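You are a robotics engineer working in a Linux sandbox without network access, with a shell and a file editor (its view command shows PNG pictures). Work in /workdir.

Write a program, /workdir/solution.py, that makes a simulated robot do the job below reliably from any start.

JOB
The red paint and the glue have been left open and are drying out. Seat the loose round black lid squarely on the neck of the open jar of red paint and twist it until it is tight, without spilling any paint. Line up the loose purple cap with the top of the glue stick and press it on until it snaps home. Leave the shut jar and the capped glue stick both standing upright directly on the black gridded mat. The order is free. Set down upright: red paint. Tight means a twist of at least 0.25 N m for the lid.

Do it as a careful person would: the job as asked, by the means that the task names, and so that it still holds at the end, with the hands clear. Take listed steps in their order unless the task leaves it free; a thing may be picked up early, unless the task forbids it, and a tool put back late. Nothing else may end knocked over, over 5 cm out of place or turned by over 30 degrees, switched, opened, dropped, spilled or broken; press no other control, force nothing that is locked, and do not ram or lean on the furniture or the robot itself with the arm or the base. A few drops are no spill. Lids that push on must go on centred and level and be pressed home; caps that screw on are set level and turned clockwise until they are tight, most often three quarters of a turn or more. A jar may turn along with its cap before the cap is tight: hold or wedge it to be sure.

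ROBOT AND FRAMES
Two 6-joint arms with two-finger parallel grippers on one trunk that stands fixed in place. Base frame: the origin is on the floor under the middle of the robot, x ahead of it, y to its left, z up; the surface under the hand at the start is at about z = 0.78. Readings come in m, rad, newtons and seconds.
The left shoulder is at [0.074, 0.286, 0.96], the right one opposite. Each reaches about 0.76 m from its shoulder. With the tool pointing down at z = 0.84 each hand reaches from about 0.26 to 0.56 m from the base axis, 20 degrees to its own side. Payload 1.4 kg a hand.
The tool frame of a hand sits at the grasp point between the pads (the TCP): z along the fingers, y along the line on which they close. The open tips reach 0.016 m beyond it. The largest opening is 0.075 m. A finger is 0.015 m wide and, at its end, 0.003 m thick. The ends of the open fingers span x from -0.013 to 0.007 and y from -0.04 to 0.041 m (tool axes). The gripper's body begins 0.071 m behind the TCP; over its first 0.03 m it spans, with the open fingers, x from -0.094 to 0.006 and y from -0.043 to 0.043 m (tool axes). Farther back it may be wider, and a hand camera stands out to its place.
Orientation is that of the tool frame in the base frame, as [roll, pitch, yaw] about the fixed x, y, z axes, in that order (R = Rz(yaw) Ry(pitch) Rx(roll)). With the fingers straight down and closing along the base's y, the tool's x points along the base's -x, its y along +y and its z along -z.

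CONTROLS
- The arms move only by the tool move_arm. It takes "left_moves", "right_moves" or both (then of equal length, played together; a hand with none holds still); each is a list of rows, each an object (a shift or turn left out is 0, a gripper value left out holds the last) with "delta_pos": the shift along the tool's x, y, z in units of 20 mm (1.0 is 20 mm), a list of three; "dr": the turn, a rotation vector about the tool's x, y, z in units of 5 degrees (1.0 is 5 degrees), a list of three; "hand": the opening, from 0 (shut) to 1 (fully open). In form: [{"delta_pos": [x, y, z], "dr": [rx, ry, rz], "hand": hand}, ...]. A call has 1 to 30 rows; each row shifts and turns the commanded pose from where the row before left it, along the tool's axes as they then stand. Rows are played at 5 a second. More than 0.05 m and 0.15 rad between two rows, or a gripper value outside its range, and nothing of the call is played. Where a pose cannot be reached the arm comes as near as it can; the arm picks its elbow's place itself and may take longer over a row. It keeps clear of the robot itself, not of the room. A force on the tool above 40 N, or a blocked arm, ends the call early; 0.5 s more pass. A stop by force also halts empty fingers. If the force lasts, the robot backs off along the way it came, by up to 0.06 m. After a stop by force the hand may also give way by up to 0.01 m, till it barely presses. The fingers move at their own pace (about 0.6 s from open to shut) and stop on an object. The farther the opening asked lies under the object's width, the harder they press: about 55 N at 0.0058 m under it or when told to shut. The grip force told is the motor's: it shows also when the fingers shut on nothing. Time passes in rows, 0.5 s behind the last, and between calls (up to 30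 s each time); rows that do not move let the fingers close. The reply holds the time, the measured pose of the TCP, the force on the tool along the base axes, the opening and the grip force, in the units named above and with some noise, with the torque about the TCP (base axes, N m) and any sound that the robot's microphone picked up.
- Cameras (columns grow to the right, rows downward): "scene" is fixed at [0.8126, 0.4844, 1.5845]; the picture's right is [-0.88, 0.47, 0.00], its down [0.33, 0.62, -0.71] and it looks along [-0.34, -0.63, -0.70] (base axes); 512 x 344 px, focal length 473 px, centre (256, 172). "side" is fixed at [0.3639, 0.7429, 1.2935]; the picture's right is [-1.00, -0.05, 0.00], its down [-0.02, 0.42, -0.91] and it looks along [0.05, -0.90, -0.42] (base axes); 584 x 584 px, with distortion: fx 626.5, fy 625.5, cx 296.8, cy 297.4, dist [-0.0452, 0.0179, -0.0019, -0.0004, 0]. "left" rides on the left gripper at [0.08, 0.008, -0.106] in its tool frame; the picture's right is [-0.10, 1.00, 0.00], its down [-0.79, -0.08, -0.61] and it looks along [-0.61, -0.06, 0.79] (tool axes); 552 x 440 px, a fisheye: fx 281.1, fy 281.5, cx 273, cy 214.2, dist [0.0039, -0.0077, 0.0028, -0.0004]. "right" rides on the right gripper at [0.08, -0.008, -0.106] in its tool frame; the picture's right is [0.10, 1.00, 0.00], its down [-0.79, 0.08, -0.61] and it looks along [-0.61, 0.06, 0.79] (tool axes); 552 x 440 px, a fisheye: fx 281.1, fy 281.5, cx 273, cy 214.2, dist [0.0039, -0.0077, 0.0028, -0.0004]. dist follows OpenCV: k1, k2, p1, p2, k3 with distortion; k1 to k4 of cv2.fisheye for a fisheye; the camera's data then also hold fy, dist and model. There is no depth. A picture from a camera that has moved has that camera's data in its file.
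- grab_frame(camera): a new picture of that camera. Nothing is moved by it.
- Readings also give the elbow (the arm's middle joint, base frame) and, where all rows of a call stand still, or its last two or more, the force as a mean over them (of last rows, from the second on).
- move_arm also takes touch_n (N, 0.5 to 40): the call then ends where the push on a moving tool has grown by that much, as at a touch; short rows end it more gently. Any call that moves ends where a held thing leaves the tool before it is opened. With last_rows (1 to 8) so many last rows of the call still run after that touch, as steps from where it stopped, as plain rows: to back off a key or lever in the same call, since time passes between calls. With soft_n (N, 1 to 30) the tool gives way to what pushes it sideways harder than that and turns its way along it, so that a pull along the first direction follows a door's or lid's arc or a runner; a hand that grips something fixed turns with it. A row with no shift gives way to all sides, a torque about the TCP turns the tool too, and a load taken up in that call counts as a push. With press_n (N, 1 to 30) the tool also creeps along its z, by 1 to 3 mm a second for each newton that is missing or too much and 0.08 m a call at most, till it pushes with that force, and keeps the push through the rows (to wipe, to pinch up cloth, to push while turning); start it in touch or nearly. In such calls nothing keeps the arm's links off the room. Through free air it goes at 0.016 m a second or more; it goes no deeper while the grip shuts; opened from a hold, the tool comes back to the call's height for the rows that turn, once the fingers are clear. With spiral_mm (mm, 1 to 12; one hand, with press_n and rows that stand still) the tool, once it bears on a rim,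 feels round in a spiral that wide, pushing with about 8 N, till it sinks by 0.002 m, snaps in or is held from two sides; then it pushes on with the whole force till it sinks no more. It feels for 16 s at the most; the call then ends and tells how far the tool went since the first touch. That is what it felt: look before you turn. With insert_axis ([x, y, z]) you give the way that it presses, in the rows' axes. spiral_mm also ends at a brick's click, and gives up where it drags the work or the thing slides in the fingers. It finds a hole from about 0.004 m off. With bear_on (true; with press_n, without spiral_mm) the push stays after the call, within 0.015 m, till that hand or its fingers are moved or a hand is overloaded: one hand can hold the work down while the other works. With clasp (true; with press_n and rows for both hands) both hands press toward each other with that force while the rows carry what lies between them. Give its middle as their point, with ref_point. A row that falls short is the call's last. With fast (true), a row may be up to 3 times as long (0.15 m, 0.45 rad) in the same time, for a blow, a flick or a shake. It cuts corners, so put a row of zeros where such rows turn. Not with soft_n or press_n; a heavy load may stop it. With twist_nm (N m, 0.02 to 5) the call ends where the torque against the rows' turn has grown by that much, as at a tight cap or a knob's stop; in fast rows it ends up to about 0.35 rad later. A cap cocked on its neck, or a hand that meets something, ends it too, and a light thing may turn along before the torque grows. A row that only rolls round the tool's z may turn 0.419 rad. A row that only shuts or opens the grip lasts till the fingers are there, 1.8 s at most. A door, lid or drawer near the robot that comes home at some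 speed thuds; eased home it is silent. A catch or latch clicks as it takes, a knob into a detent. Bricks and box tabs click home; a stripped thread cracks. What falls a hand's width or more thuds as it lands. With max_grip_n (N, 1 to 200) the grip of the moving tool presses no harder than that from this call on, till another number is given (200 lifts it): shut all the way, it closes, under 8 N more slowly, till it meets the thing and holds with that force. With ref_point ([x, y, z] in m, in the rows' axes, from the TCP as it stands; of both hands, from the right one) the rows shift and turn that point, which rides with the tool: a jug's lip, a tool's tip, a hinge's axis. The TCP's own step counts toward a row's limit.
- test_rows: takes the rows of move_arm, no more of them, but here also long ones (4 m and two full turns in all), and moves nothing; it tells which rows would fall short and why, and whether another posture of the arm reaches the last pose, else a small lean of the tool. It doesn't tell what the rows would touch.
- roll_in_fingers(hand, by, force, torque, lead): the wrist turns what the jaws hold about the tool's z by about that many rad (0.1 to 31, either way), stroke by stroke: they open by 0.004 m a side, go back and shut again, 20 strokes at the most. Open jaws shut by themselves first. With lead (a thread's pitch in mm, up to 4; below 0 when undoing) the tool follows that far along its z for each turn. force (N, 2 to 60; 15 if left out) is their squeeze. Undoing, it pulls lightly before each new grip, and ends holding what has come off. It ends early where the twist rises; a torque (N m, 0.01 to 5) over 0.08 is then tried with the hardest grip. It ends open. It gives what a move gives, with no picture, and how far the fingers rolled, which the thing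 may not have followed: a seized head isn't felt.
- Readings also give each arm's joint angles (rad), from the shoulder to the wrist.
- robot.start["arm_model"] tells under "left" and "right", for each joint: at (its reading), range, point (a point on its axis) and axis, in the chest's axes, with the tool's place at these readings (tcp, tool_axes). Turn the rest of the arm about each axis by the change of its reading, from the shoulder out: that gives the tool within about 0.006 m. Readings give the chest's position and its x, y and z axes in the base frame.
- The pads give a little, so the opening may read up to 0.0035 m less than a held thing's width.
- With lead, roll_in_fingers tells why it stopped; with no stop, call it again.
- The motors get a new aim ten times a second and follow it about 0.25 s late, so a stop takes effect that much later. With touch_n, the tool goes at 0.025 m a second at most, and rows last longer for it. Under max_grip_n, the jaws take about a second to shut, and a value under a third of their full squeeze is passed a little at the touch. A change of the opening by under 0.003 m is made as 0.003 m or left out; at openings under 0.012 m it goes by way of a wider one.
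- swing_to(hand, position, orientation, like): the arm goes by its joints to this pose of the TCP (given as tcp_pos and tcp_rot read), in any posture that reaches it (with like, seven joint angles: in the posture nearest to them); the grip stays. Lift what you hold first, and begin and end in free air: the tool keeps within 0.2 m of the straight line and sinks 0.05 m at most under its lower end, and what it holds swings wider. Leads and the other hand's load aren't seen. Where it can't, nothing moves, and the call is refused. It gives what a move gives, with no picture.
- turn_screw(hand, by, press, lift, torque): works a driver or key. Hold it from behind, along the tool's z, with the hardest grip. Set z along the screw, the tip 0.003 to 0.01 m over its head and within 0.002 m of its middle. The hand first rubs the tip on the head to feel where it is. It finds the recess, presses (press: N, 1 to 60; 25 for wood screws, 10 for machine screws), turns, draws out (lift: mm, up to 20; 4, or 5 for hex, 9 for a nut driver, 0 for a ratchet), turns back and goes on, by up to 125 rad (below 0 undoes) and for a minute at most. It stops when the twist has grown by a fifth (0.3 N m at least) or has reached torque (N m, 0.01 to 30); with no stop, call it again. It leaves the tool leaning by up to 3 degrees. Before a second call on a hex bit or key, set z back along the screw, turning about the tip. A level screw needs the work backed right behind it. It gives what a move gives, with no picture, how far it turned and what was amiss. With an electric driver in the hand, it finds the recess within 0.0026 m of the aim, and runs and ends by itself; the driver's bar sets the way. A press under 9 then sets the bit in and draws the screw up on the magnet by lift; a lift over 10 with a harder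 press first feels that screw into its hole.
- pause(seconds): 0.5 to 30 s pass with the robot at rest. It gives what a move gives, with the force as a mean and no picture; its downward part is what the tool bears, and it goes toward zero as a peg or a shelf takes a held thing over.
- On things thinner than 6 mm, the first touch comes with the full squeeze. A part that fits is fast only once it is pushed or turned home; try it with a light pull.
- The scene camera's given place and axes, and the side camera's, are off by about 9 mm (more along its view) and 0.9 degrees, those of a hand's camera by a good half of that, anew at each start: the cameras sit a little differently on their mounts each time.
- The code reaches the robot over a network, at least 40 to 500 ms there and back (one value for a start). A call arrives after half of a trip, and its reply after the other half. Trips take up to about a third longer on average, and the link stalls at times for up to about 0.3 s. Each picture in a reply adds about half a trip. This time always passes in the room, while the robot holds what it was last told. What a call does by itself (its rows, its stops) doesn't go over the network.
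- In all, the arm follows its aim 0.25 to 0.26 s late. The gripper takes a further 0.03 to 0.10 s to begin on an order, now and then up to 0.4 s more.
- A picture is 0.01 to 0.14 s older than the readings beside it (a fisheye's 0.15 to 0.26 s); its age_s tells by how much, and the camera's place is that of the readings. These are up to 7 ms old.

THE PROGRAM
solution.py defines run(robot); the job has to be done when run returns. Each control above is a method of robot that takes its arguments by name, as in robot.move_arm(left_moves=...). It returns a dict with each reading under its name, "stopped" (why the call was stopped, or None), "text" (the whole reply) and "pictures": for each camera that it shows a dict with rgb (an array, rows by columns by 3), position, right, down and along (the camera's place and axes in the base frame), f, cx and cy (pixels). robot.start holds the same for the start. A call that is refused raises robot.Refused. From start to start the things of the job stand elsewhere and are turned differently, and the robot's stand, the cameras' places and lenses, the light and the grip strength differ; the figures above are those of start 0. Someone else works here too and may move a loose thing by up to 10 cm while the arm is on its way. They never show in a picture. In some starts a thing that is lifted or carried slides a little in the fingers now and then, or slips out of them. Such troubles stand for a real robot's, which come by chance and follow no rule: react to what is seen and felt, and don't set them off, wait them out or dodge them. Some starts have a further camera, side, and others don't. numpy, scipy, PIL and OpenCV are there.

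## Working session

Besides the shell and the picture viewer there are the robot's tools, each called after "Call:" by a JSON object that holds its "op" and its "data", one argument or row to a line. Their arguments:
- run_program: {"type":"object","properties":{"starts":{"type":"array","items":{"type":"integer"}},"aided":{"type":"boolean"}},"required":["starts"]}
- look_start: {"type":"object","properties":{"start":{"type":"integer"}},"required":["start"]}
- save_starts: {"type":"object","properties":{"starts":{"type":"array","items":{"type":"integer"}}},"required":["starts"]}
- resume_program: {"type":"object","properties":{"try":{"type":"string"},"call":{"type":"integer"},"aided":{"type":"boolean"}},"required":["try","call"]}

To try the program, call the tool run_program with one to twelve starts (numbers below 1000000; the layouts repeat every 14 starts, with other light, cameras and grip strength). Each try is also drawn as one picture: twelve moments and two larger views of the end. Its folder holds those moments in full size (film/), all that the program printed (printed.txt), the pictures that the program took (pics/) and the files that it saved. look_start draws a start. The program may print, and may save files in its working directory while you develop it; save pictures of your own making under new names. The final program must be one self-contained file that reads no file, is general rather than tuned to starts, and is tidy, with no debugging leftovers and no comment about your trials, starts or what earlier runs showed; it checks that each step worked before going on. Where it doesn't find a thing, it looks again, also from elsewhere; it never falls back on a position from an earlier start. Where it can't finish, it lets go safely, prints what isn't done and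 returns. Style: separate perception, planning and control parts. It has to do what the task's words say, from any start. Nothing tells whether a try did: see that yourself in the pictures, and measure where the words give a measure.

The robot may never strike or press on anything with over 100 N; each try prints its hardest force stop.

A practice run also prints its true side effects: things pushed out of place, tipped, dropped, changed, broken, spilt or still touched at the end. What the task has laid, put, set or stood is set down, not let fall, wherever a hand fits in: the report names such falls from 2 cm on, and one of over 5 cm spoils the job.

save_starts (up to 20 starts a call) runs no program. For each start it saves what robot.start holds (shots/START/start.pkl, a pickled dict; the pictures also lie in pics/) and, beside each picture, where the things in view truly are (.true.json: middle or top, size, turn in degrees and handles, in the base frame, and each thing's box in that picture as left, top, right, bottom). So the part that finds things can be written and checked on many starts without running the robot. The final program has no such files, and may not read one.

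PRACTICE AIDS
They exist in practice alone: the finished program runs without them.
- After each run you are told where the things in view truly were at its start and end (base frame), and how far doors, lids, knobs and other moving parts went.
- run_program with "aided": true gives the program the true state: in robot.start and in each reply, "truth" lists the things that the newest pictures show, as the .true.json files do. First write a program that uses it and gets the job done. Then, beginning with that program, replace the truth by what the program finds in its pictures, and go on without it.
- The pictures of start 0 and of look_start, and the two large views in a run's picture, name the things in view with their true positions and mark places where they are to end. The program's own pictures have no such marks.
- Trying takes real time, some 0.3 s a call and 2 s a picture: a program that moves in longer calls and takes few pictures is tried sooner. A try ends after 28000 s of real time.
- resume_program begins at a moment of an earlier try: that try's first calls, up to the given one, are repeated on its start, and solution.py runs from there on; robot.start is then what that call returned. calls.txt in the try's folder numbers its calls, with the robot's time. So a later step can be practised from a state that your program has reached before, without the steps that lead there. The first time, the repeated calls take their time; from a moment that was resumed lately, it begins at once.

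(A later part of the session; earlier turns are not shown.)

```bash
cd /workdir && cat src/p2.py src/p3.py
```

```text
# ---------------------------------------------------------------- arm model

JOINTS = [0, 1, 3, 4, 5, 6]     # of the seven angles read, the third is fixed


def tool_axes(azimuth, tilt):
    """Fingers down and closing level, leaning by tilt so that they point toward the azimuth."""
    return rot([0, 0, azimuth]) @ rot([0, -tilt, 0]) @ np.diag([-1.0, 1.0, -1.0])


class Kinematics:
    """The arm as its motors read it: a yaw, three pitches, a yaw and a roll."""

    def __init__(self, start, hand):
        model, chest = start["arm_model"][hand], np.array(start["chest position"])
        self.home, self.limits = np.array(model["at"])[JOINTS], np.array(model["range"])[JOINTS]
        self.axes, self.points = unit(np.array(model["axis"])[JOINTS]), np.array(model["point"])[JOINTS] + chest
        self.home_tool = pose(orthonormal(np.array(model["tool_axes"]).T), np.array(model["tcp"]) + chest)
        self.square = np.array([0, 0, 1.5, 0, np.pi / 2, 0])
        self.square_chain = _, axes, points = self.chain(self.square)
        along = np.linalg.lstsq(np.c_[axes[4], -axes[5]], points[5] - points[4], rcond=None)[0]
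        self.square_wrist = points[4] + axes[4] * along[0]

    def chain(self, q):
        """The tool's pose, and each joint's axis and a point on it."""
        R, p, axes, points = np.eye(3), np.zeros(3), [], []
        for axis, point, angle in zip(self.axes, self.points, q - self.home):
            axes.append(R @ axis)
            points.append(R @ point + p)
            R = R @ rot(axis * angle)
            p = points[-1] - R @ point
        return pose(R, p) @ self.home_tool, np.array(axes), np.array(points)

    def tool(self, q):
        return self.chain(q)[0]

    def joints(self, T):
        """The joint angles for tool pose T with the elbow up, or None beyond the arm's length."""
        tool, axes, points = self.square_chain
        motion = T @ inv(tool)
        wrist = apply(motion, self.square_wrist) - points[0]
        yaw = np.arctan2(wrist[1], wrist[0])
        back = rot([0, 0, -yaw])
        R, wrist = back @ motion[:3, :3], back @ wrist + points[0]

        def flat(v):
            return complex(v[0], -v[2])

        def angle(axis, a, b):
            return np.arctan2(axis @ cross(a, b), a @ b)

        pitch = np.angle(flat(cross(axes[3], R @ axes[5]) * (cross(axes[3], axes[5]) @ axes[4])) / flat(axes[4]))
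        span = flat(wrist - points[1]) - flat(self.square_wrist - points[3]) * np.exp(1j * pitch)
        upper, fore = flat(points[2] - points[1]), flat(points[3] - points[2])
        cosine = (abs(span) ** 2 - abs(upper) ** 2 - abs(fore) ** 2) / (2 * abs(upper) * abs(fore))
        if abs(cosine) > 1:
            return None
        elbow = np.arccos(cosine) - np.angle(fore / upper)
        shoulder = np.angle(span / (upper + fore * np.exp(1j * elbow)))
        R = rot([0, -pitch, 0]) @ R
        swing = angle(axes[4], axes[5], R @ axes[5])
        roll = angle(axes[5], axes[4], rot(-swing * axes[4]) @ R @ axes[4])
        bend = np.angle(np.exp(1j * (pitch - shoulder - elbow)))
        return self.square + [yaw * np.sign(axes[0][2]), shoulder, elbow, bend, swing, roll]

    def margin(self, q):
        """How far the joints are from their limits, in rad."""
        return -1.0 if q is None else min((q - self.limits[:, 0]).min(), (self.limits[:, 1] - q).min())

    def weight_torques(self, q):
        """Roughly, what the arm's own weight puts on its three pitch joints."""
        tool, axes, p = self.chain(q)
        centres = np.array([(p[1] + p[2]) / 2, (p[2] + p[3]) / 2, p[3], p[5], (p[5] + tool[:3, 3]) / 2])
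        weights = 9.81 * np.array([1.4, 1.0, 0.4, 0.4, 0.7])
        return np.array([axes[j] @ cross(UP, weights[j - 1:] @ (centres[j - 1:] - p[j])) for j in (1, 2, 3)])


class Calibration:
    """Where a hand and its camera truly are for given joint readings, learned from the mat's grid.

    The state holds the joints' zero errors, the arm's shift and lean against the mat, the camera's turn on the hand,
    the joints' sag under load, and a last part for what the newest picture showed beyond all that."""

    ZERO, STAND, TURN, SAG, LOCAL = slice(0, 6), slice(6, 12), slice(12, 15), slice(15, 18), slice(18, 24)
    SPREAD = np.r_[0.01, 0.02, 0.025, 0.04, 0.03, 0.04, 0.02, 0.02, 0.005, 0.004, 0.012, 1e-4, [0.006] * 3,
                   0.001, 0.002, 0.004, [0.0007] * 3, [0.003] * 3]
    PLAY = np.array([2.4, 0.4, 0.2, 0.2, 1.0, 0.3]) * 1e-3      # half of each gear's backlash, rad

    def __init__(self, kinematics, mount):
        self.kinematics, self.mount = kinematics, mount
        self.x, self.P = np.zeros(24), np.diag(self.SPREAD ** 2)
        self.slack, self.last_seen = np.zeros((2, 6))

    def moved(self, change):
        """Keep track of which flank each gear lies on."""
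        self.slack = np.clip(self.slack + change, -self.PLAY, self.PLAY)

    def bend(self, q, x):
        """How far each joint truly stands from its reading."""
        return x[self.ZERO] - self.slack + np.r_[0, x[self.SAG] * self.kinematics.weight_torques(q), 0, 0]

    def stand(self, x):
        shoulder = pose(np.eye(3), self.kinematics.points[0])
        return nudged(shoulder, x[self.STAND]) @ inv(shoulder)

    def tool(self, q, x=None):
        x = self.x if x is None else x
        return nudged(self.stand(x) @ self.kinematics.tool(q + self.bend(q, x)), x[self.LOCAL])

    def camera(self, q, x=None):
        x = self.x if x is None else x
        return self.tool(q, x) @ pose(rot(x[self.TURN]), 0) @ self.mount

    def joints(self, T):
        """The readings at which the tool truly has pose T, or None."""
        true = self.kinematics.joints(inv(self.stand(self.x)) @ nudged(T, -self.x[self.LOCAL]))
        return None if true is None else true - self.bend(true - self.x[self.ZERO], self.x)

    def sensitivity(self, q):
        camera = self.camera(q)
        return jacobian(lambda d: difference(self.camera(q, self.x + d), camera), len(self.x))[1]

    def observe(self, picture, q, mat):
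        """Learn from the grid in a picture taken at readings q, and give the picture its true pose."""
        kept = np.ones(len(self.x))
        kept[self.LOCAL], self.last_seen = 0.7 * np.exp(-np.abs(q - self.last_seen).max() / 0.5), q
        self.x, self.P = kept * self.x, np.outer(kept, kept) * self.P + np.diag((1 - kept ** 2) * self.SPREAD ** 2)
        picture.T, S = self.camera(q), self.sensitivity(q)
        found = pose_from_grid(picture, mat, S @ self.P @ S.T)
        if found is not None:
            T, H = found
            before, prior = self.x.copy(), np.linalg.inv(self.P)
            for _ in range(3):
                S = self.sensitivity(q)
                self.P = np.linalg.inv(prior + S.T @ H @ S)
                self.x = self.x + self.P @ (S.T @ H @ difference(T, self.camera(q)) + prior @ (before - self.x))
        picture.T, picture.locked, picture.doubt = self.camera(q), found is not None, S @ self.P @ S.T


# ---------------------------------------------------------------- planning

GRIP = np.array([0.002, 0.0, 0.007])      # the point between the pads that takes a thing, in the tool frame
WIDEST = 0.075
RAISED = np.array([0.0, 0.25, 1.3, 1.45, np.pi / 2, 0.0])
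MIDDLE = np.array([0.36, 0.0, TABLE_Z])   # where both hands reach with ease
HOLD_TILT, HOLD_HEIGHT = np.radians(-40), 0.023
TURN_TILT, TURN_FROM, TURN_TO, TURN_OPENING = np.radians(61), np.radians(14), np.radians(-22), 0.06
PLINTH = np.array([0.16, 0.84])           # x and z of the front upper edge of what the robot's trunk stands on
ELBOW_RANGE = (0.65, 2.55)                # between a stretched arm and a hand too near the trunk
TOUCH = 100.0                             # the cost of a way on which something would be touched

Transfer = collections.namedtuple("Transfer", "arm tilt pick foot put")
Edge = collections.namedtuple("Edge", "height play")    # where a top may be caught, and how far off it still gets past
JAR_RIM, GLUE_TOP, STICK_NECK = Edge(JAR.height, 0.001), Edge(STICK.height, 0.0013), Edge(0.0715, 0.0005)


def grasp_pose(point, azimuth, tilt):
    R = tool_axes(azimuth, tilt)
    return pose(R, point - R @ GRIP)


def widest_tilts(point):
    """The tilts between which a hand that grips at this point keeps its body and its camera off the table."""
    height = point[2] - TABLE_Z
    return -0.48 - 9 * height, 0.72 + 7 * height


def putting(shape, upright, foot, on_side):
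    """For a held thing that is upright at that tilt: the grip point and tilt to put it down, and the lean it is left with."""
    wanted = upright - np.copysign(np.pi / 2, upright) * on_side
    point = foot + UP * (shape.radius if on_side else shape.grip_height)
    tilt = np.clip(wanted, *widest_tilts(point))
    return point, tilt, abs(tilt - wanted)


def stand_off(T):
    """The pose from which the hand goes in to a grasp."""
    return raised(T @ pose(np.eye(3), [0, 0, -0.035]), 0.015)


def turned(T, centre, angle):
    """T turned about the upright through centre."""
    return pose(rot(UP * angle), centre) @ pose(np.eye(3), -centre) @ T


def between_pads(grasp):
    """A round thing's pose in the tool frame once the closing pads have centred it and set it parallel to themselves."""
    axis = grasp[:3, 2]
    return pose(rot(cross(axis, unit(axis * [1, 0, 1]))) @ grasp[:3, :3], grasp[:3, 3] * [1, 0, 1])


def over_point(arm, point, turn):
    """Joint readings with the hand as upright as it gets at this point, turned by so much from straight out; or None."""
    azimuth = np.arctan2(*(point - arm.kinematics.points[0])[1::-1]) + turn
    for tilt in np.radians(np.arange(0, 60, 4)):
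        q = arm.calibration.joints(grasp_pose(point, azimuth, tilt))
        if arm.kinematics.margin(q) > 0.1 and ELBOW_RANGE[0] + 0.15 < q[2] < ELBOW_RANGE[1]:
            return q
    return None


def opening_for(thing):
    return min(WIDEST, thing.width + 0.022)


@functools.cache
def hand_balls(gap_mm):
    """Balls (x, y, z, radius) that cover the fingers, the gripper and the camera, in the tool frame."""
    rows = [(9, 2, 2, 4), (2, -6, 2, 5), (-8, -11, 1, 6), (-20, -16, -1, 8), (-33, -27, -2, 9), (-49, -52, -4, 11),
            (-66, -84, -5, 12)]
    balls = [(x, side * (gap_mm / 2 + r), z, r) for z, first, last, r in rows for side in (-1, 1)
             for x in np.linspace(first, last, 1 + int((last - first) / (1.1 * r)))]
    balls += [(x, y, -82, 13) for x in np.linspace(-83, -5, 5) for y in (-32, -11, 11, 32)]
    balls += [(-44, 0, z, 33) for z in range(-105, -200, -22)]
    balls += [(x, 0, -120, 8) for x in range(-10, 70, 13)] + [(86, 0, -116, 20)]
    return np.array(balls) / 1000


def body_balls(arm, q, gap, T=None):
    """Balls that cover the hand, the wrist and the forearm, in the base frame."""
    tool, axes, points = arm.kinematics.chain(q)
    T = arm.calibration.tool(q) if T is None else T
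    wrist = points[5] + axes[5] * ((points[4] - points[5]) @ axes[5])
    motor = wrist + 0.07 * unit(points[4] - wrist)
    links = apply(T @ inv(tool), np.vstack([motor, wrist, np.linspace(points[3], points[2], 7)]))
    hand = hand_balls(round(gap * 1000))
    return np.vstack([np.c_[apply(T, hand[:, :3]), hand[:, 3]], np.c_[links, np.full(len(links), 0.047)]])


def thing_balls(shape, T):
    """Small balls along a thing's rims and round its middle."""
    ring = np.array([(np.cos(a), np.sin(a), 0) for a in np.arange(10) * np.pi / 5]) * (shape.radius - 0.003)
    return np.c_[apply(T, np.vstack([ring + UP * z for z in np.linspace(0.003, shape.height - 0.003, 3)])), np.full(30, 0.003)]


def shortfall(value, wanted):
    return max(0.0, 1 - value / wanted) ** 2


class Planner:
    """Chooses arms, grasps, places and ways that keep the hands clear of the table and of all that is on it."""

    def __init__(self, scene, arms):
        self.scene, self.arms, self.shunned = scene, arms, []

    def shun(self):
        """From now on, prefer poses other than the ones that the hands are in."""
        self.shunned += [(arm, arm.tool) for arm in self.arms]

    def other(self, arm):
        return next(other for other in self.arms if other is not arm)

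    def other_balls(self, arm):
        other = self.other(arm)
        return body_balls(other, other.q, other.gap)

    def room(self, balls, but):
        """The least distance from these balls to a known thing."""
        return min(((shape.distance(T, balls[:, :3]) - balls[:, 3]).min() for shape, T in self.scene.known(but)), default=1)

    def crowding(self, balls, but=()):
        """A cost for how near these balls come to anything; infinite where they would touch a known thing."""
        ground, low = self.scene.ground, balls[:, 2] - balls[:, 3]
        plinth = np.linalg.norm(np.maximum(balls[:, [0, 2]] - PLINTH, 0), axis=1) - balls[:, 3]
        above, room = low - ground.height(balls), min(self.room(balls, but), plinth.min() - 0.02)
        if above.min() < 0 or room < 0.002:
            return np.inf
        clutter = np.hypot(ground.room(balls), np.maximum(balls[:, 2] - TABLE_Z - ground.CLUTTER_HEIGHT, 0)) - balls[:, 3]
        return (6 * shortfall(room, 0.03) + 2 * shortfall(max(clutter.min(), -0.005), 0.015)
                + 2 * shortfall(above[balls[:, 3] > 0.01].min(initial=1), 0.015))

    def cost(self, arm, poses, gap, but=()):
        """The cost of the worst of these tool poses, of which the first is a grasp; infinite if one can't be taken."""
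        worst = 0.0
        for T in poses:
            q = arm.calibration.joints(T)
            margin = arm.kinematics.margin(q)
            if margin < 0.08 or not ELBOW_RANGE[0] < q[2] < ELBOW_RANGE[1]:
                return np.inf
            strain = 2 * shortfall(margin, 0.3) + 3 * shortfall(q[2] - ELBOW_RANGE[0], 0.45)
            sight = sight_line((T @ arm.calibration.mount)[:3, 3], apply(poses[0], GRIP), 12)
            blindness = 3 * shortfall(self.room(sight, but), 0.015)
            worst = max(worst, strain + blindness + self.crowding(body_balls(arm, q, gap, T), but))
        nearness = [difference(T, poses[0]) / np.repeat([0.1, 0.25], 3) for other, T in self.shunned if other is arm]
        return worst + sum(np.exp(-d @ d) for d in nearness)

    def azimuth(self, arm, point, attitudes, gap, but):
        """The cost of the best direction from which to grasp at a point with each of these turns and tilts, and that direction."""
        radial = np.arctan2(*(point - arm.kinematics.points[0])[1::-1])
        best = (np.inf, radial)
        for offset in sorted(np.radians(np.arange(-75, 76, 15)), key=abs):
            if 0.5 * offset ** 2 < best[0]:
                poses = [grasp_pose(point, radial + offset + turn, tilt) for turn, tilt in attitudes]
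                poses += [stand_off(poses[-1]), raised(poses[-1], 0.025)]
                best = min(best, (0.5 * offset ** 2 + self.cost(arm, poses, gap, but), radial + offset))
        return best

    def grips(self, thing, on_side):
        """Ways to take a thing: the cost, the arm, its azimuth and tilt, and the tilt at which the thing is then upright."""
        point, gap = thing.point(thing.grip_height), opening_for(thing)
        heading = np.arctan2(thing.pose[1, 2], thing.pose[0, 2])
        for arm in self.arms:
            if arm.load is thing:
                yield 0.0, arm, None, None, arm.tilt
            elif thing.lying and not thing.held:
                for azimuth, way in ((heading, 1), (heading + np.pi, -1)):
                    for tilt in -way * np.radians(np.arange(-33, 46, 6)):
                        T = grasp_pose(point, azimuth, tilt)
                        cost = self.cost(arm, [T, stand_off(T), raised(T, 0.025)], gap, [thing])
                        yield cost + tilt ** 2, arm, azimuth, tilt, tilt + way * np.pi / 2
            elif not thing.held:
                for tilt in widest_tilts(point) if on_side else np.radians(np.arange(8, 60, 6)):
                    cost, azimuth = self.azimuth(arm, point, [(0, tilt)], gap, self.scene.stack(thing))
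                    yield cost + 2 * tilt ** 2, arm, azimuth, tilt, tilt

    def transfer(self, thing, feet, base=None, sweep=0.0, on_side=False):
        """How best to take a thing to one of these places, perhaps on a base; None if there is no way.

        There the hand can turn by sweep either way; a thing that is laid on its side can be stood up from there."""
        best = (np.inf, None)
        topple = np.pi / 2 - thing.shape.topple if on_side else thing.shape.topple
        for pick_cost, arm, pick, tilt, upright in sorted(self.grips(thing, on_side), key=lambda grip: grip[0]):
            for extra, foot in feet:
                point, put_tilt, lean = putting(thing.shape, upright, foot, on_side)
                cost = pick_cost + extra + 3 * lean / topple
                if cost < best[0] and lean < 0.45 * topple:
                    attitudes = [(0, later) for later in widest_tilts(point) if on_side]
                    attitudes += [(turn, put_tilt) for turn in np.unique(np.linspace(-sweep, sweep, 5))]
                    put_cost, put = self.azimuth(arm, point, attitudes, opening_for(thing), [thing, base])
                    if cost + put_cost < best[0]:
                        best = (cost + put_cost, Transfer(arm, tilt, pick, foot, put))
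        return best[1]

    def free_places(self, thing, on_mat, near, count=8):
        """The best few places to stand a thing, on the mat or on the table, each with its cost."""
        ground = self.scene.ground
        places = ground.cells[::2, ::2].reshape(-1, 3)
        inset = (ground.inset(places) if on_mat else -ground.inset(places)) - thing.shape.radius
        room = ground.room(places) - thing.shape.radius
        for shape, T in self.scene.known([thing]):
            room = np.minimum(room, shape.distance(T, places) - thing.shape.radius - 0.02)
        reach = np.min([np.linalg.norm(places[:, :2] - arm.kinematics.points[0, :2], axis=1) for arm in self.arms], 0)
        cost = (5 * np.maximum(1 - room / 0.05, 0) ** 2 + 5 * np.linalg.norm(places[:, :2] - near[:2], axis=1)
                + 10 * np.maximum(reach - 0.5, 0))
        cost[(inset < 0.036) | (room < 0.005) | (places[:, 0] < 0.32)] = np.inf
        found = []
        while len(found) < count and np.isfinite(cost.min()):
            found.append((cost.min(), places[cost.argmin()]))
            cost[np.linalg.norm(places - found[-1][1], axis=1) < 0.035] = np.inf
        return found

    def two_hands(self, jar, foot):
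        """The cost of the best way for one hand to hold the jar at this place while the other turns its lid, and that way."""
        best = (np.inf, None)
        for holder, turner in (self.arms, self.arms[::-1]):
            for azimuth in holder.side * np.radians(np.arange(40, 101, 10)):
                hold = grasp_pose(foot + UP * HOLD_HEIGHT, azimuth, HOLD_TILT)
                turns = [grasp_pose(foot + UP * jar.grip_height, azimuth + a, TURN_TILT) for a in (TURN_TO, 0, TURN_FROM)]
                cost = (self.cost(holder, [hold, stand_off(hold)], WIDEST, [jar])
                        + self.cost(turner, turns + [stand_off(turns[0]), stand_off(turns[2])], TURN_OPENING, [jar]))
                if cost < best[0]:
                    best = (cost, (holder, turner, azimuth))
        return best

    def path_cost(self, arm, path, gap, load=None):
        """How crowded the worst point of this joint path is, the other arm included; TOUCH and more if it is blocked."""
        obstacle, costs = self.other_balls(arm), []
        for q in path:
            T = arm.calibration.tool(q)
            balls = body_balls(arm, q, gap, T)
            if load is not None:
                balls = np.vstack([balls, thing_balls(load.shape, T @ arm.grasp)])
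            apart = between(balls, obstacle)
            costs.append(np.inf if apart < 0 else self.crowding(balls, [load]) + 6 * shortfall(apart, 0.03))
        return min(max(costs), TOUCH) + 3 * np.isinf(costs).sum()

    def route(self, arm, goal, gap):
        """The cost of the best way for an empty hand, drawn up as far as the things in between need, and its joint waypoints."""
        best = (np.inf, None)
        for first, last in ((0, 0), (0.3, 0), (0, 0.3), (0.3, 0.3), (0.6, 0.3), (0.3, 0.6), (0.6, 0.6), (1, 1)):
            lifted = [q + part * (RAISED - q) * [0, 1, 1, 1, 1, 1] for q, part in ((arm.q, first), (goal, last)) if part]
            corners = [arm.q] + lifted + [goal]
            path = np.concatenate([np.linspace(a, b, 2 + int(np.abs(b - a).max() / 0.04))[1:] for a, b in zip(corners, corners[1:])])
            cost = 0.2 * (first + last)
            if cost < best[0]:
                cost += self.path_cost(arm, path, gap)
                best = (cost, corners[1:]) if cost < best[0] else best
        return best

    def carry_way(self, arm, goal):
        """Tool poses through which to bring the held thing to tool pose goal, level and as low as is clear."""
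        start, best = arm.tool, (TOUCH, None)
        top = max(start[2, 3], goal[2, 3])
        aside = np.cross(UP, unit(goal[:3, 3] - start[:3, 3]))
        for extra in (0, 0.02, 0.045, 0.08):
            ends = [raised(T, top + extra - T[2, 3]) for T in (start, goal)]
            for detour in (0, 0.05, -0.05, 0.1, -0.1):
                cost = 25 * extra + 4 * abs(detour)
                if cost >= best[0]:
                    continue
                middle = [nudged(ends[0], difference(ends[1], ends[0]) / 2 + np.r_[aside * detour, 0, 0, 0])] if detour else []
                corners = [start, ends[0]] + middle + [ends[1], goal]
                path = [arm.calibration.joints(T) for a, b in zip(corners, corners[1:]) for T in line(a, b, 0.02)]
                if all(arm.kinematics.margin(q) > 0.03 for q in path):
                    cost += self.path_cost(arm, path, arm.gap, arm.load)
                    best = (cost, corners[1:]) if cost < best[0] else best
        return best[1]


class Aim:
    """Where to hold a top over its base, given how unsure the eye is and where the top has been caught so far."""

    STEP = 0.0002

    def __init__(self, aside, tilt, play):
        self.axes, self.play = level_axes(aside)[:2], play
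        self.offsets = np.stack(np.indices((51, 51)) - 25, -1) * self.STEP
        self.doubt = np.array([0.0006 + 0.0007 * np.tan(min(abs(tilt), 1)), 0.0004]) + 0.3 * play
        self.still_open, self.too_low = np.ones((51, 51)), []

    def caught_at(self, offset, play):
        self.still_open *= 1 - 0.85 * np.exp(-(np.linalg.norm(self.offsets - self.axes @ offset, axis=-1) / (1.3 * play)) ** 2)

    def best(self):
        """A top that rests lower than its edge allows was misjudged along the line of sight, so as much too far ahead."""
        middle = np.array([np.mean(self.too_low or 0), 0])
        belief = (1 + (((self.offsets - middle) / self.doubt) ** 2).sum(-1) / 4) ** -3 * self.still_open
        chance = cv2.GaussianBlur(belief, (0, 0), self.play / self.STEP)
        return self.offsets[np.unravel_index(chance.argmax(), chance.shape)] @ self.axes


def line(start, end, step):
    """Poses from start to end that set out and arrive gently, no more than step apart."""
    move = difference(end, start)
    count = 2 + int(1.5 * max(np.linalg.norm(move[:3]) / step, np.linalg.norm(move[3:]) / (5 * step)))
    return [nudged(start, move * part) for part in (1 - np.cos(np.linspace(0, np.pi, count + 1)[1:])) / 2]
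```

```bash
cd /workdir && cat src/p4.py
```

```text
# ---------------------------------------------------------------- control

class Setback(Exception):
    """A step did not go as planned."""


class Arm:
    """One arm, moved to true poses and seen through its own camera."""

    STIFFNESS = np.array([80.0, 80, 80, 10, 10, 10])    # N m per rad
    TRAIL = np.array([3, 8, 7, 5, 4, 4]) * 1e-3         # how far each joint stays behind its command, rad

    def __init__(self, robot, hand):
        self.robot, self.hand = robot, hand
        self.side = 1 if hand == "left" else -1
        self.kinematics = Kinematics(robot.start, hand)
        self.read_pose(robot.start)
        self.command = self.q.copy()
        self.load = self.grasp = None       # the thing held, and its pose in the tool frame
        self.picture, self.mount_known, self.heard_snap = None, False, False
        self.finger_pictures = [Picture(robot.start["pictures"][hand])]
        self.calibration = Calibration(self.kinematics, inv(self.reading) @ self.finger_pictures[0].T)

    def take_in(self, reply):
        before = self.q
        self.read_pose(reply)
        self.calibration.moved(self.q - before)
        self.heard_snap |= "snap" in reply["text"]

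    def read_pose(self, reply):
        self.reply = reply
        self.reading = pose(Rotation.from_euler("xyz", self.read("tcp_rot")).as_matrix(), self.read("tcp_pos"))
        self.q = self.kinematics.joints(self.reading)
        if self.q is None:
            self.q = self.read("joint angles")[JOINTS]
        self.gap = float(self.read("finger_gap"))

    def read(self, name):
        return np.array(self.reply[f"{self.hand}_{name}"])

    @property
    def tool(self):
        return self.calibration.tool(self.q)

    @property
    def aside(self):
        """The line along which the fingers close."""
        return self.tool[:3, 1]

    @property
    def load_pose(self):
        return self.tool @ self.grasp

    @property
    def tilt(self):
        """The tilt of the hand at which the held thing is upright."""
        return np.arctan2(-self.grasp[0, 2], -self.grasp[2, 2])

    @property
    def load_gone(self):
        return self.load is not None and self.gap < self.load.width - 0.008

    @property
    def held_back(self):
        """Whether the hand is farther from its command than friction and sag explain."""
        miss = difference(self.kinematics.tool(self.command), self.reading)
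        return np.linalg.norm(miss[:3]) > 0.017 or np.linalg.norm(miss[3:]) > 0.05

    def grab(self):
        return Picture(self.robot.grab_frame(camera=self.hand)["pictures"][self.hand])

    def find_mount(self):
        """Try, with one more picture of the open fingers, to learn how the camera sits on the hand."""
        self.finger_pictures.append(self.grab())
        mount = mount_from_fingertips(self.finger_pictures, self.calibration.mount, self.gap)
        if mount is not None:
            self.calibration.mount, self.mount_known = mount, True

    def look(self, mat):
        self.picture = picture = self.grab()
        hide_gripper(picture, self.calibration.mount, self.gap, 3)
        self.calibration.observe(picture, self.q, mat)
        return picture

    def rows_to(self, command, last):
        """The rows that take the commanded pose from that of the last joint command to that of this one."""
        step = inv(self.kinematics.tool(last)) @ self.kinematics.tool(command)
        shift, turn = step[:3, 3], rotvec(step[:3, :3])
        if np.linalg.norm(shift) > 0.045 or np.linalg.norm(turn) > 0.14:
            return self.rows_to((last + command) / 2, last) + self.rows_to(command, (last + command) / 2)
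        return [(command, {"delta_pos": (shift / 0.02).tolist(), "dr": (np.degrees(turn) / 5).tolist()})]

    def play(self, commands, opening=None):
        """Send these joint commands, one a row."""
        steps = [step for pair in zip(commands, [self.command] + commands) for step in self.rows_to(*pair)]
        fingers = {} if opening is None else {"hand": opening / WIDEST}
        for first in range(0, len(steps), 30):
            rows = [{**row, **fingers} for _, row in steps[first:first + 30]]
            try:
                self.take_in(self.robot.move_arm(**{self.hand + "_moves": rows}))
            except self.robot.Refused as refusal:
                raise Setback(f"the {self.hand} arm refused a move: {refusal}")
            self.command = steps[first + len(rows) - 1][0]
            if self.reply["stopped"] or "out of reach" in self.reply["text"]:
                self.command = self.q.copy()
                raise Setback(f"the {self.hand} arm stopped: {self.reply['stopped'] or 'out of reach'}")
            if self.load_gone:
                raise Setback(f"the {self.load.name} slipped out of the fingers")

    def anchor(self):
        """Give the command once more as an absolute pose, in case the robot has shortened some of the rows' steps."""
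        T = self.kinematics.tool(self.command)
        with contextlib.suppress(self.robot.Refused):
            self.take_in(self.robot.swing_to(hand=self.hand, position=T[:3, 3].tolist(),
                                             orientation=Rotation.from_matrix(T[:3, :3]).as_euler("xyz").tolist(),
                                             like=np.insert(self.command, 2, 0).tolist()))

    def follow(self, path, opening=None, still=1):
        """Move through these joint readings, leading each joint by what it trails."""
        if any(self.kinematics.margin(q) < 0 for q in path):
            raise Setback(f"the {self.hand} arm cannot reach that far")
        path = np.array([self.q] + list(path))
        lead = self.TRAIL * np.tanh((path[1:] - path[np.maximum(np.arange(len(path) - 1) - 2, 0)]) / 0.004)
        commands = list(path[1:] + lead)
        self.play(commands + commands[-1:] * still, opening)

    def travel(self, corners, opening=None):
        """Go through these joint waypoints, turning all joints evenly."""
        path = [self.q]
        for goal in corners:
            tools = [self.kinematics.tool(q) for q in np.linspace(path[-1], goal, 9)]
            moves = np.array([difference(a, b) for a, b in zip(tools[1:], tools)])
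            length = 8 * max(np.linalg.norm(moves[:, :3], axis=1).max(), np.linalg.norm(moves[:, 3:], axis=1).max() / 4)
            parts = (1 - np.cos(np.linspace(0, np.pi, 3 + int(length / 0.019))[1:])) / 2
            path += list(path[-1] + (goal - path[-1]) * parts[:, None])
        self.follow(path[1:], opening, still=2)

    def glide(self, *corners, step=0.015, opening=None):
        """Go through these tool poses along straight lines."""
        poses = [T for a, b in zip((self.tool,) + corners, corners) for T in line(a, b, step)]
        self.follow([self.calibration.joints(T) for T in poses], opening)

    def settle(self, T, tolerance):
        """Creep up on pose T, the last bit with the light wrist joints alone. Returns what is left, in m."""
        for _ in range(7):
            miss, goal = difference(T, self.tool), self.calibration.joints(T)
            near = np.linalg.norm(miss[:2]) < 0.0025 and abs(miss[2]) < 0.0022 and np.linalg.norm(miss[3:]) < 0.02
            push = self.command - self.q
            if goal is None or np.abs(push).max() > 0.05 or (near and np.linalg.norm(miss[:2]) < tolerance):
                break
            wanted = goal - self.q
            if near:
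                weight = np.array([1, 1, 0.25])
                rates = self.twist_rates(self.q, T[:3, 3])[:3, 3:5]
                wanted = np.r_[0, 0, 0, np.linalg.lstsq(rates * weight[:, None], miss[:3] * weight, rcond=None)[0], 0]
            way = np.sign(wanted) * (np.abs(wanted) > (0.0006 if near else 0.002))
            push = np.where(way, way * np.maximum(way * push, 0.7 * self.TRAIL) + 0.55 * wanted, 0.6 * push)
            self.play([self.q + push] * 3)
        return np.linalg.norm(difference(T, self.tool)[:3])

    def relax(self):
        """Take all push off the hand."""
        self.play([(self.command + self.q) / 2, self.q, self.q])

    def set_fingers(self, opening):
        self.play([(self.command + self.q) / 2] * 3, opening)

    def twist_rates(self, q, point):
        """How a point on the tool moves and turns with each joint."""
        _, axes, points = self.kinematics.chain(q)
        correction = self.calibration.tool(q) @ inv(self.kinematics.tool(q))
        axes, points = axes @ correction[:3, :3].T, apply(correction, points)
        return np.vstack([np.cross(axes, point - points).T, axes.T])

    def loaded(self, q, point, force, torque=0.0):
        """The command with which the soft joints, held at q, push the point down and twist it clockwise."""
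        return q + self.twist_rates(q, point).T @ [0, 0, -force, 0, 0, -torque] / self.STIFFNESS

    def bear(self, force, rows=4):
        """Push the held thing straight down with this force."""
        goal = self.loaded(self.q, self.load_pose[:3, 3], force)
        self.play(list(np.linspace(self.command, goal, rows + 1)[1:]) + [goal] * 2)

    def twist_felt(self, centre):
        """The torque on the hand about the upright through centre."""
        return self.read("moment")[2] + cross(self.tool[:3, 3] - centre, self.read("ft_force"))[2]

    def carrying(self, foot, azimuth, on_side=False):
        """The tool pose that stands the held thing on this point, or lays it there, as nearly as the hand's bulk allows."""
        shape, R = self.load.shape, tool_axes(azimuth, self.tilt)
        pitch = self.tilt - putting(shape, self.tilt, foot, on_side)[1]
        R = rot(cross(R @ self.grasp[:3, 2], UP)) @ R @ rot([0, pitch, 0])
        overhang = R @ self.grasp[:3, 2] * [1, 1, 0]
        return pose(R, foot + UP * shape.radius * abs(np.sin(pitch)) - overhang * shape.grip_height - R @ self.grasp[:3, 3])
```

```bash
cd /workdir && sed -n 1,270p src/p5.py
```

```text
# ---------------------------------------------------------------- the job

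CARRY_HEIGHT = 0.022
RUN_DOWN_PUSH, RUN_DOWN_SWEEP, RUN_DOWN_TURN = 28.0, np.radians(38), np.radians(300)
TWIST_AIM, TWIST_ENOUGH = 0.5, 0.38     # N m; well over what counts as tight, as the joints' friction blurs the reading


class Handling:
    """Looking for things, taking them and setting them down. Each action checks its outcome and raises Setback."""

    def __init__(self, arms, scene):
        self.arms, self.scene, self.planner = arms, scene, Planner(scene, arms)

    def go(self, arm, goal, opening=WIDEST):
        """Bring an empty hand to these joint readings by a clear way."""
        cost, way = (TOUCH, None) if arm.kinematics.margin(goal) < 0 else self.planner.route(arm, goal, max(opening, arm.gap))
        if cost >= TOUCH:
            raise Setback(f"the {arm.hand} hand has no clear way")
        arm.travel(way, opening)
        if arm.held_back:
            raise Setback(f"something holds the {arm.hand} hand back")

    def park(self, arm):
        rest = RAISED - [0.4, 0, 0, 0, 0, 0]
        if np.abs(arm.q - rest).max() > 0.1:
            arm.travel(self.planner.route(arm, rest, arm.gap)[1])
            arm.anchor()

    def make_room_for(self, arm):
        self.park(self.planner.other(arm))

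    def look(self, arm):
        """Take a picture, and learn from it where the loose things are and how the held one sits. Returns those shown."""
        picture = arm.look(self.scene.mat)
        if arm.load:
            arm.load.pose = arm.load_pose
        shown = self.scene.update(picture, self.planner.other_balls(arm))
        if arm.load:
            T = slid_to(picture, arm.load.shape, arm.load_pose, arm.aside, self.scene.known([arm.load]))
            if T is not None:
                arm.load.pose, arm.grasp = T, inv(arm.tool) @ T
        return shown

    def view(self, arm, x, y, height, turn):
        """Look from above this point of the table. Returns the things shown."""
        q = over_point(arm, np.array([x, y, TABLE_Z + height]), turn)
        if q is None:
            return []
        self.make_room_for(arm)
        self.go(arm, q)
        return self.look(arm)

    def view_of(self, thing):
        """Look, with the nearer hand, at where the thing was last seen."""
        x, y, _ = thing.point(0)
        return self.view(self.arms[int(y < 0)], np.clip(x - 0.06, 0.27, 0.52), y, 0.16, 0)

    def calibrate(self):
        """Show each hand's camera the mat's grid from several sides."""
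        edge, middle = self.scene.mat[0, 3] - MAT_HALF[0], self.scene.mat[1, 3]
        for arm in self.arms:
            for ahead, aside, height, turn in ((0.05, 0.13, 0.125, 0), (0.02, 0.03, 0.115, 0.4), (-0.04, 0.15, 0.12, -0.3),
                                               (-0.14, 0.1, 0.16, 0)):
                self.view(arm, edge + ahead, middle + arm.side * aside, height, arm.side * turn)

    def find(self, *things):
        """Look from one place after another until none of these things is lost."""
        for thing in things:
            if thing.lost and thing.pose is not None:
                self.view_of(thing)
        for arm in self.arms:
            for x, y, turn in ((0.33, 0.1, 0), (0.26, 0.05, 0.5), (0.45, 0.1, 0.3), (0.45, 0.3, -0.3), (0.3, 0.3, 0)):
                if any(thing.lost for thing in things):
                    self.view(arm, x, arm.side * y, 0.16, arm.side * turn)
        for thing in things:
            if thing.lost:
                raise Setback(f"the {thing.name} is nowhere to be seen")

    def expect(self, arm, thing, leeway):
        """Look again at a thing that should be within leeway of where it was last seen."""
        before = thing.point(thing.grip_height)
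        if thing not in self.look(arm) and not thing.inverted:      # a dark hollow spoils the outline from near by
            self.scene.lose(thing)
        if thing.lost or np.linalg.norm(thing.point(thing.grip_height) - before) > leeway:
            raise Setback(f"the {thing.name} is not where it was")

    def reach(self, arm, thing, height, azimuth, tilt, opening):
        """Bring the open fingers round a standing thing, steering by the hand's camera."""
        def aim():
            return grasp_pose(thing.point(height), azimuth, tilt)

        self.go(arm, arm.calibration.joints(stand_off(aim())), opening)
        self.expect(arm, thing, 0.018)
        if np.isinf(self.planner.crowding(body_balls(arm, arm.q, opening, aim()), self.scene.stack(thing))):
            raise Setback(f"something is in the way at the {thing.name}")
        arm.glide(raised(aim(), 0.003), step=0.008)
        self.centre_on(arm, thing, height, azimuth, tilt)

    def centre_on(self, arm, thing, height, azimuth, tilt):
        self.expect(arm, thing, 0.009)
        if arm.settle(grasp_pose(thing.point(height), azimuth, tilt), 0.001) > 0.005:
            raise Setback(f"the {arm.hand} hand does not get round the {thing.name}")

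    def close_on(self, arm, thing, width):
        arm.set_fingers(0.0)
        if not -0.005 < arm.gap - width < 0.003:
            raise Setback(f"the {arm.hand} fingers did not close on the {thing.name}")

    def take(self, arm, thing):
        self.close_on(arm, thing, thing.width)
        grasp = between_pads(inv(arm.tool) @ thing.pose)
        picture = arm.look(self.scene.mat)
        thing.pose = gripped_at(picture, thing.shape, arm.tool @ grasp, arm.aside, self.scene.known([thing]))
        arm.load, arm.grasp, thing.held, thing.strayed = thing, inv(arm.tool) @ thing.pose, True, False

    def release(self, arm):
        thing, arm.load = arm.load, None
        thing.pose, thing.held, thing.seen_from = arm.load_pose, False, np.inf
        arm.set_fingers(opening_for(thing))

    def withdraw(self, arm):
        arm.glide(stand_off(arm.tool), step=0.01)

    def grip(self, thing, plan):
        self.make_room_for(plan.arm)
        self.reach(plan.arm, thing, thing.grip_height, plan.pick, plan.tilt, opening_for(thing))
        self.take(plan.arm, thing)

    def lift(self, arm):
        arm.glide(raised(arm.tool, CARRY_HEIGHT), step=0.008)
        self.look(arm)

    def bring(self, arm, foot, azimuth, on_side=False):
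        way = self.planner.carry_way(arm, arm.carrying(foot, azimuth, on_side))
        if way is None:
            raise Setback(f"there is no clear way for the {arm.load.name}")
        arm.glide(*way)

    def set_down(self, arm, foot, azimuth, on_side):
        """Lower the held thing onto the ground at this point, let go and see that it stays."""
        thing = arm.load
        self.look(arm)
        T = arm.carrying(foot, azimuth, on_side)
        if self.planner.path_cost(arm, [arm.calibration.joints(raised(T, 0.009))], opening_for(thing), thing) >= TOUCH:
            raise Setback(f"the place for the {thing.name} is taken")
        arm.glide(raised(T, 0.005), step=0.005)
        arm.glide(raised(T, -0.003), step=0.002)
        if arm.tool[2, 3] > T[2, 3] + 0.002:
            arm.bear(3)
        self.release(arm)
        thing.pose = self.scene.resting(thing.shape, thing.pose)
        self.withdraw(arm)
        self.expect(arm, thing, 0.015)

    def move(self, thing, places, on_side=False):
        """Stand or lay a thing, held already or not, at the best of these places."""
        plan = self.planner.transfer(thing, places, on_side=on_side)
        if plan is None:
            raise self.cramped(f"no hand could move the {thing.name}", thing)
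        thing.times_moved += 1
        if not thing.held:
            self.grip(thing, plan)
            self.lift(plan.arm)
            plan = self.planner.transfer(thing, places, on_side=on_side) or plan
        self.bring(plan.arm, np.r_[plan.foot[:2], TABLE_Z + CARRY_HEIGHT], plan.put, on_side)
        self.set_down(plan.arm, plan.foot, plan.put, on_side)

    def find_standing(self, *things):
        """Find these things, and bring any that has tumbled back onto its foot, a quarter turn at a time.

        A top that is stood up may turn out to be upside down, hence the second round."""
        self.find(*things)
        for thing in things * 2:
            places = self.planner.free_places(thing, False, (thing.point(0) + MIDDLE) / 2, 14)
            if thing.inverted and not thing.perched:
                self.move(thing, places, on_side=True)
                thing.pose, thing.inverted = thing.shape.end_for_end(thing.pose), False
            if thing.lying and self.planner.transfer(thing, places) is None:
                self.move(thing, places, on_side=True)
            if not thing.upright and not thing.perched:
                self.move(thing, places)

    def make_space(self, *wanted):
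        """Move one thing that is out of easy reach, or hems in a wanted one, to a roomy place."""
        def distance(a, b):
            return np.linalg.norm((a.point(0) - b.point(0))[:2])

        near = [t for t in self.scene.things if t not in wanted and not t.lost and any(distance(t, w) < 0.12 for w in wanted)]
        far_first = sorted(wanted, key=lambda t: -np.linalg.norm(t.point(0) - MIDDLE))
        for thing in sorted(near + far_first, key=lambda t: t.times_moved):
            places = [(cost, foot) for cost, foot in self.planner.free_places(thing, False, MIDDLE, 14)
                      if np.linalg.norm(foot - thing.point(0)) > 0.05]
            if self.planner.transfer(thing, places) is not None:
                return self.move(thing, places)

    def cramped(self, trouble, *things):
        """Make space for the next try, if the hands are free. Returns the setback that ends this one."""
        if not any(arm.load for arm in self.arms):
            self.make_space(*things)
        return Setback(trouble)

    def put_back(self, arm):
        """Get rid of the held thing without letting it fall."""
        thing, foot = arm.load, arm.load_pose[:3, 3]
        if foot[2] < self.scene.ground.height(foot) + 0.005:
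            return self.release(arm)
        arm.glide(raised(arm.tool, 0.018 if foot[2] > TABLE_Z + 0.04 else 0.003), step=0.005)
        self.look(arm)
        self.move(thing, self.planner.free_places(thing, False, foot, 14) + self.planner.free_places(thing, True, foot))

    def lay_down(self, arm):
        """Lower the held thing, right where it is, onto whatever is under it and let go."""
        thing = arm.load
        with contextlib.suppress(Setback):
            for _ in range(25):
                aim = arm.calibration.tool(arm.command)
                lower = arm.calibration.joints(raised(aim, -0.006))
                if lower is None or aim[2, 3] < arm.tool[2, 3] - 0.012:
                    break
                arm.play([lower] * 2)
            arm.relax()
        self.release(arm)
        self.scene.lose(thing)

    def clear_hands(self, with_care):
        """Whatever was going on, end with both hands empty and out of the way."""
        for arm in self.arms:
            if arm.load_gone:
                thing, arm.load = arm.load, None
                thing.pose, thing.held = self.scene.standing(arm.tool[:3, 3]), False
                self.scene.lose(thing)
        for arm in sorted(self.arms, key=lambda a: -a.tool[2, 3]):
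            arm.relax()
            if arm.load:
                self.put_back(arm) if with_care else self.lay_down(arm)
            if arm.tool[2, 3] < TABLE_Z + 0.12:
                arm.set_fingers(min(WIDEST, arm.gap + 0.012))
                arm.glide(stand_off(arm.tool), step=0.01)
        for arm in self.arms:
            self.park(arm)


class Job(Handling):
    """The steps of the job, and the order in which they are taken and taken up again."""

    def __init__(self, arms, scene):
        super().__init__(arms, scene)
        self.full_pushes, self.run_down_turn, self.tight = 0, 0.0, False

    def plan_mating(self, top, base, seat):
        self.find_standing(base, top)
        plan = self.planner.transfer(top, [(0, base.point(seat))], base)
        if plan is None:
            raise self.cramped(f"no hand could bring the {top.name} to the {base.name}", top, base)
        return plan

    def lower_onto(self, arm, base, edge, offset, azimuth):
        """Hold the top level just over this edge of its base, this far off the middle, and lower it gently."""
        def over():
            return arm.carrying(base.point(edge.height) + offset + UP * 0.0038, azimuth)

        arm.glide(over(), step=0.004)
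        self.expect(arm, base, 0.008)
        if arm.settle(over(), 0.0003) > 0.003:
            arm.settle(over(), 0.0003)
        arm.glide(raised(arm.tool, -self.depth_left(arm, base, base.shape.height - 0.009)), step=0.002)

    @staticmethod
```

```bash
cd /workdir && sed -n 271,530p src/p5.py
```

```text
    def depth_left(arm, base, height):
        """How far the held top's rim is over this height on its base."""
        return arm.load_pose[2, 3] - base.point(height)[2]

    def mate(self, top, base, seat, edges, push):
        """Put a top on its base and push it; where it is caught on an edge, try a little aside. Returns the arm."""
        plan = self.plan_mating(top, base, seat)
        arm, perched = plan.arm, top.perched
        self.grip(top, plan)
        if top.inverted:
            raise Setback(f"the {top.name} is upside down")
        if not perched:
            self.lift(arm)
            self.bring(arm, base.point(base.shape.height + 0.016), plan.put)
            self.expect(arm, base, 0.015)
            self.lower_onto(arm, base, edges[0], np.zeros(3), plan.put)
        aim, offset = Aim(arm.aside, plan.tilt, edges[-1].play), np.zeros(3)
        for tries in range(12):
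            if self.depth_left(arm, base, edges[0].height) > -0.0035:
                edge = edges[0]
                if top.tumbled and tries > 4 and not aim.too_low:
                    top.inverted = True
                    break
            else:
                edge, offset = edges[-1], arm.load_pose[:3, 3] - base.point(edges[-1].height)
                if push(arm, tries):
                    return arm
                aim.too_low.append(0.0006 - self.depth_left(arm, base, edge.height))
            aim.caught_at(offset, edge.play)
            offset = aim.best()
            self.lower_onto(arm, base, edge, offset, plan.put)
        raise Setback(f"the {top.name} does not go onto the {base.name}")

    def push_cap(self, arm, tries):
        """Push the held cap harder and harder till it snaps. Returns False where it rests on the edge of the neck."""
        for force in (8, 13, 18, 24, 30):
            arm.bear(force)
            if arm.heard_snap:
                arm.bear(min(force + 3, 20))
                break
            caught = self.depth_left(arm, self.scene.stick, STICK_NECK.height) > -0.0025 - 0.00025 * force
            if caught and force >= (13 if tries < 5 else 18):
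                arm.bear(0)
                return arm.heard_snap
        else:
            self.full_pushes += 1
        arm.bear(0)
        return True

    def cap_glue(self):
        stick, cap = self.scene.stick, self.scene.cap
        arm = self.mate(cap, stick, CAP_HOME, [GLUE_TOP, STICK_NECK], self.push_cap)
        self.release(arm)
        self.note_snap()
        self.withdraw(arm)
        self.expect(arm, stick, 0.015)
        if not stick.closed:
            raise Setback("the cap did not snap")

    def note_snap(self):
        """The cap is home once it has been heard to snap, or has twice gone no deeper under the hardest push."""
        stick, cap = self.scene.stick, self.scene.cap
        if not stick.closed and (any(arm.heard_snap for arm in self.arms) or self.full_pushes > 1):
            self.scene.join(stick, cap, CAPPED_STICK)
            for arm in self.arms:
                if arm.load is cap:
                    arm.load, arm.grasp, stick.held = stick, arm.grasp @ pose(np.eye(3), -UP * CAP_HOME), True

    @staticmethod
    def push_lid(arm, _):
        arm.bear(8)
        arm.bear(0)
        return True

    def seat_lid(self):
        jar, lid = self.scene.jar, self.scene.lid
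        arm = self.mate(lid, jar, LID_START, [JAR_RIM], self.push_lid)
        self.release(arm)
        self.withdraw(arm)
        if not self.scene.top_shows(arm.look(self.scene.mat), lid):
            self.scene.lose(lid)
            raise Setback("the lid does not sit on the jar")
        self.scene.join(jar, lid, lidded_jar(LID_START))

    def run_down(self):
        """Turn the lid down its thread with one hand, pushing so that the table holds the jar."""
        jar = self.scene.jar
        self.find_standing(jar)
        plan = self.planner.transfer(jar, [(0, jar.point(0))], sweep=RUN_DOWN_SWEEP)
        if plan is None:
            raise self.cramped("no hand could turn the lid", jar)
        arm, azimuth = plan.arm, plan.put + RUN_DOWN_SWEEP
        self.make_room_for(arm)
        self.reach(arm, jar, jar.grip_height, azimuth, plan.tilt, opening_for(jar))
        while True:
            self.take(arm, jar)
            arm.bear(RUN_DOWN_PUSH)
            start, centre = arm.tool, arm.load_pose[:3, 3]
            path = [arm.calibration.joints(turned(start, centre, -a)) for a in np.linspace(0, 2 * RUN_DOWN_SWEEP, 17)[1:]]
            arm.play([arm.loaded(q, centre, RUN_DOWN_PUSH, 0.15) for q in path if q is not None])
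            self.run_down_turn += 2 * RUN_DOWN_SWEEP
            jar.shape = lidded_jar(np.interp(self.run_down_turn, [0, RUN_DOWN_TURN], [LID_START, LID_HOME]))
            arm.bear(0)
            self.release(arm)
            if self.run_down_turn >= RUN_DOWN_TURN:
                break
            again = grasp_pose(jar.point(jar.grip_height), azimuth, plan.tilt)
            arm.glide(turned(again, jar.point(0), -RUN_DOWN_SWEEP), again, step=0.02)
            self.centre_on(arm, jar, jar.grip_height, azimuth, plan.tilt)
        self.withdraw(arm)
        self.expect(arm, jar, 0.015)

    def tighten(self):
        """One hand holds the jar's body while the other twists the lid until both feel it tight."""
        jar = self.scene.jar
        self.find_standing(jar)
        cost, plan = self.planner.two_hands(jar, jar.point(0))
        if cost > 3:
            places = [(extra + self.planner.two_hands(jar, foot)[0], foot)
                      for extra, foot in self.planner.free_places(jar, False, MIDDLE, 14)]
            if min((c for c, _ in places), default=np.inf) < cost - 0.5:
                self.move(jar, places)
                cost, plan = self.planner.two_hands(jar, jar.point(0))
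        if plan is None:
            raise self.cramped("there was no room for both hands at the jar", jar)
        holder, turner, azimuth = plan
        self.make_room_for(holder)
        self.reach(holder, jar, HOLD_HEIGHT, azimuth, HOLD_TILT, WIDEST)
        self.close_on(holder, jar, 2 * JAR.radius)
        self.reach(turner, jar, jar.grip_height, azimuth + TURN_FROM, TURN_TILT, TURN_OPENING)
        for _ in range(14):
            self.close_on(turner, jar, jar.width)
            self.tight = self.twist(holder, turner, jar.point(jar.grip_height)) >= TWIST_ENOUGH
            turner.relax()
            turner.set_fingers(TURN_OPENING)
            if self.tight:
                break
            turner.glide(grasp_pose(jar.point(jar.grip_height), azimuth + TURN_FROM, TURN_TILT))
            self.centre_on(turner, jar, jar.grip_height, azimuth + TURN_FROM, TURN_TILT)
        self.withdraw(turner)
        self.park(turner)
        holder.set_fingers(WIDEST)
        self.withdraw(holder)
        self.expect(holder, jar, 0.015)
        if not self.tight:
            raise Setback("the lid does not get tight")

    def twist(self, holder, turner, centre):
        """One clockwise stroke of the turning hand. Returns the highest twist that the two hands felt."""
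        start, offset, peak = turner.tool, turner.command - turner.q, 0.0
        for angle in np.linspace(0, TURN_TO - TURN_FROM, 13)[1:]:
            q = turner.calibration.joints(turned(start, centre, angle))
            if q is None:
                break
            turner.play([q + offset] * 2)
            holder.take_in(turner.reply)
            peak = max(peak, (turner.twist_felt(centre) - holder.twist_felt(centre)) / 2)
            if peak >= TWIST_AIM:
                break
        return peak

    def on_mat(self, thing):
        """Whether the thing has been set down well within the mat's rim and has stayed there."""
        return not (thing.lost or thing.strayed) and self.scene.ground.inset(thing.point(0)) > thing.shape.radius + 0.026

    def put_on_mat(self, thing):
        self.find_standing(thing)
        self.move(thing, self.planner.free_places(thing, True, thing.point(0)))

    def glue_steps(self):
        """What is still to be done about the glue, each with the step that does it."""
        stick = self.scene.stick
        steps = [(stick.closed, "press the cap onto the glue stick", self.cap_glue),
                 (self.on_mat(stick), "stand the glue stick on the mat", lambda: self.put_on_mat(stick))]
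        return [(text, step) for done, text, step in steps if not done]

    def paint_steps(self):
        """What is still to be done about the paint, each with the step that does it."""
        jar = self.scene.jar
        steps = [(jar.closed, "seat the lid on the jar", self.seat_lid),
                 (self.tight or self.run_down_turn >= RUN_DOWN_TURN, "run the lid down", self.run_down),
                 (self.tight, "twist the lid tight", self.tighten),
                 (self.on_mat(jar), "stand the jar on the mat", lambda: self.put_on_mat(jar))]
        return [(text, step) for done, text, step in steps if not done]

    def inspect(self):
        """See once more that what was stood on the mat is still there, and leave the hands clear."""
        for thing in (self.scene.jar, self.scene.stick):
            if self.on_mat(thing) and thing not in self.view_of(thing):
                self.scene.lose(thing)
        for arm in self.arms:
            self.park(arm)

    def attempt(self, step):
        """Take a step; after a setback, clear the hands. Returns whether the step went well."""
        try:
            if any(arm.load for arm in self.arms):
                raise Setback("a hand is still full")
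            step()
            return True
        except Setback as setback:
            print(f"Setback: {setback}.")
            self.planner.shun()
        for tries in range(6):
            try:
                self.note_snap()
                self.clear_hands(with_care=tries < 3)
                break
            except Setback as setback:
                print(f"Setback while clearing the hands: {setback}.")
        return False

    def run(self):
        """Work through the job. Returns what is left undone."""
        self.attempt(self.calibrate)
        for _ in range(3):
            for steps in (self.glue_steps, self.paint_steps):
                setbacks = 0
                for _ in range(10):
                    if steps() and setbacks < 3:
                        setbacks += not self.attempt(steps()[0][1])
            self.attempt(self.inspect)
            undone = [text for text, _ in self.glue_steps() + self.paint_steps()]
            if not undone:
                break
        return undone


def get_bearings(robot, arms):
    """Find the mat, and how each camera sits on its hand, with the hands high over the table. Returns the mat's pose."""
    mat = find_mat([Picture(data) for data in robot.start["pictures"].values()])
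    for x, y, turn in ((0.26, 0.26, 0), (0.27, 0.16, 0.35), (0.3, 0.34, -0.35), (0.24, 0.2, -0.5), (0.36, 0.2, 0.6)):
        for arm in arms:
            q = over_point(arm, np.array([x, arm.side * y, TABLE_Z + 0.17]), arm.side * turn)
            if q is not None and (mat is None or not arm.mount_known):
                arm.travel([q], WIDEST)
                arm.find_mount()
        if mat is None:
            scene_picture = Picture(robot.grab_frame(camera="scene")["pictures"]["scene"])
            mat = find_mat([scene_picture] + [arm.finger_pictures[-1] for arm in arms])
    if mat is None:
        raise Setback("the mat is nowhere to be seen")
    return mat


def run(robot):
    arms = [Arm(robot, hand) for hand in ("left", "right")]
    try:
        undone = Job(arms, Scene(get_bearings(robot, arms))).run()
    except Setback as setback:
        undone = [f"the whole job, as {setback}"]
    print("Not done: " + "; ".join(undone) + "." if undone else "Done: jar and glue stick are shut and stand on the mat.")
```

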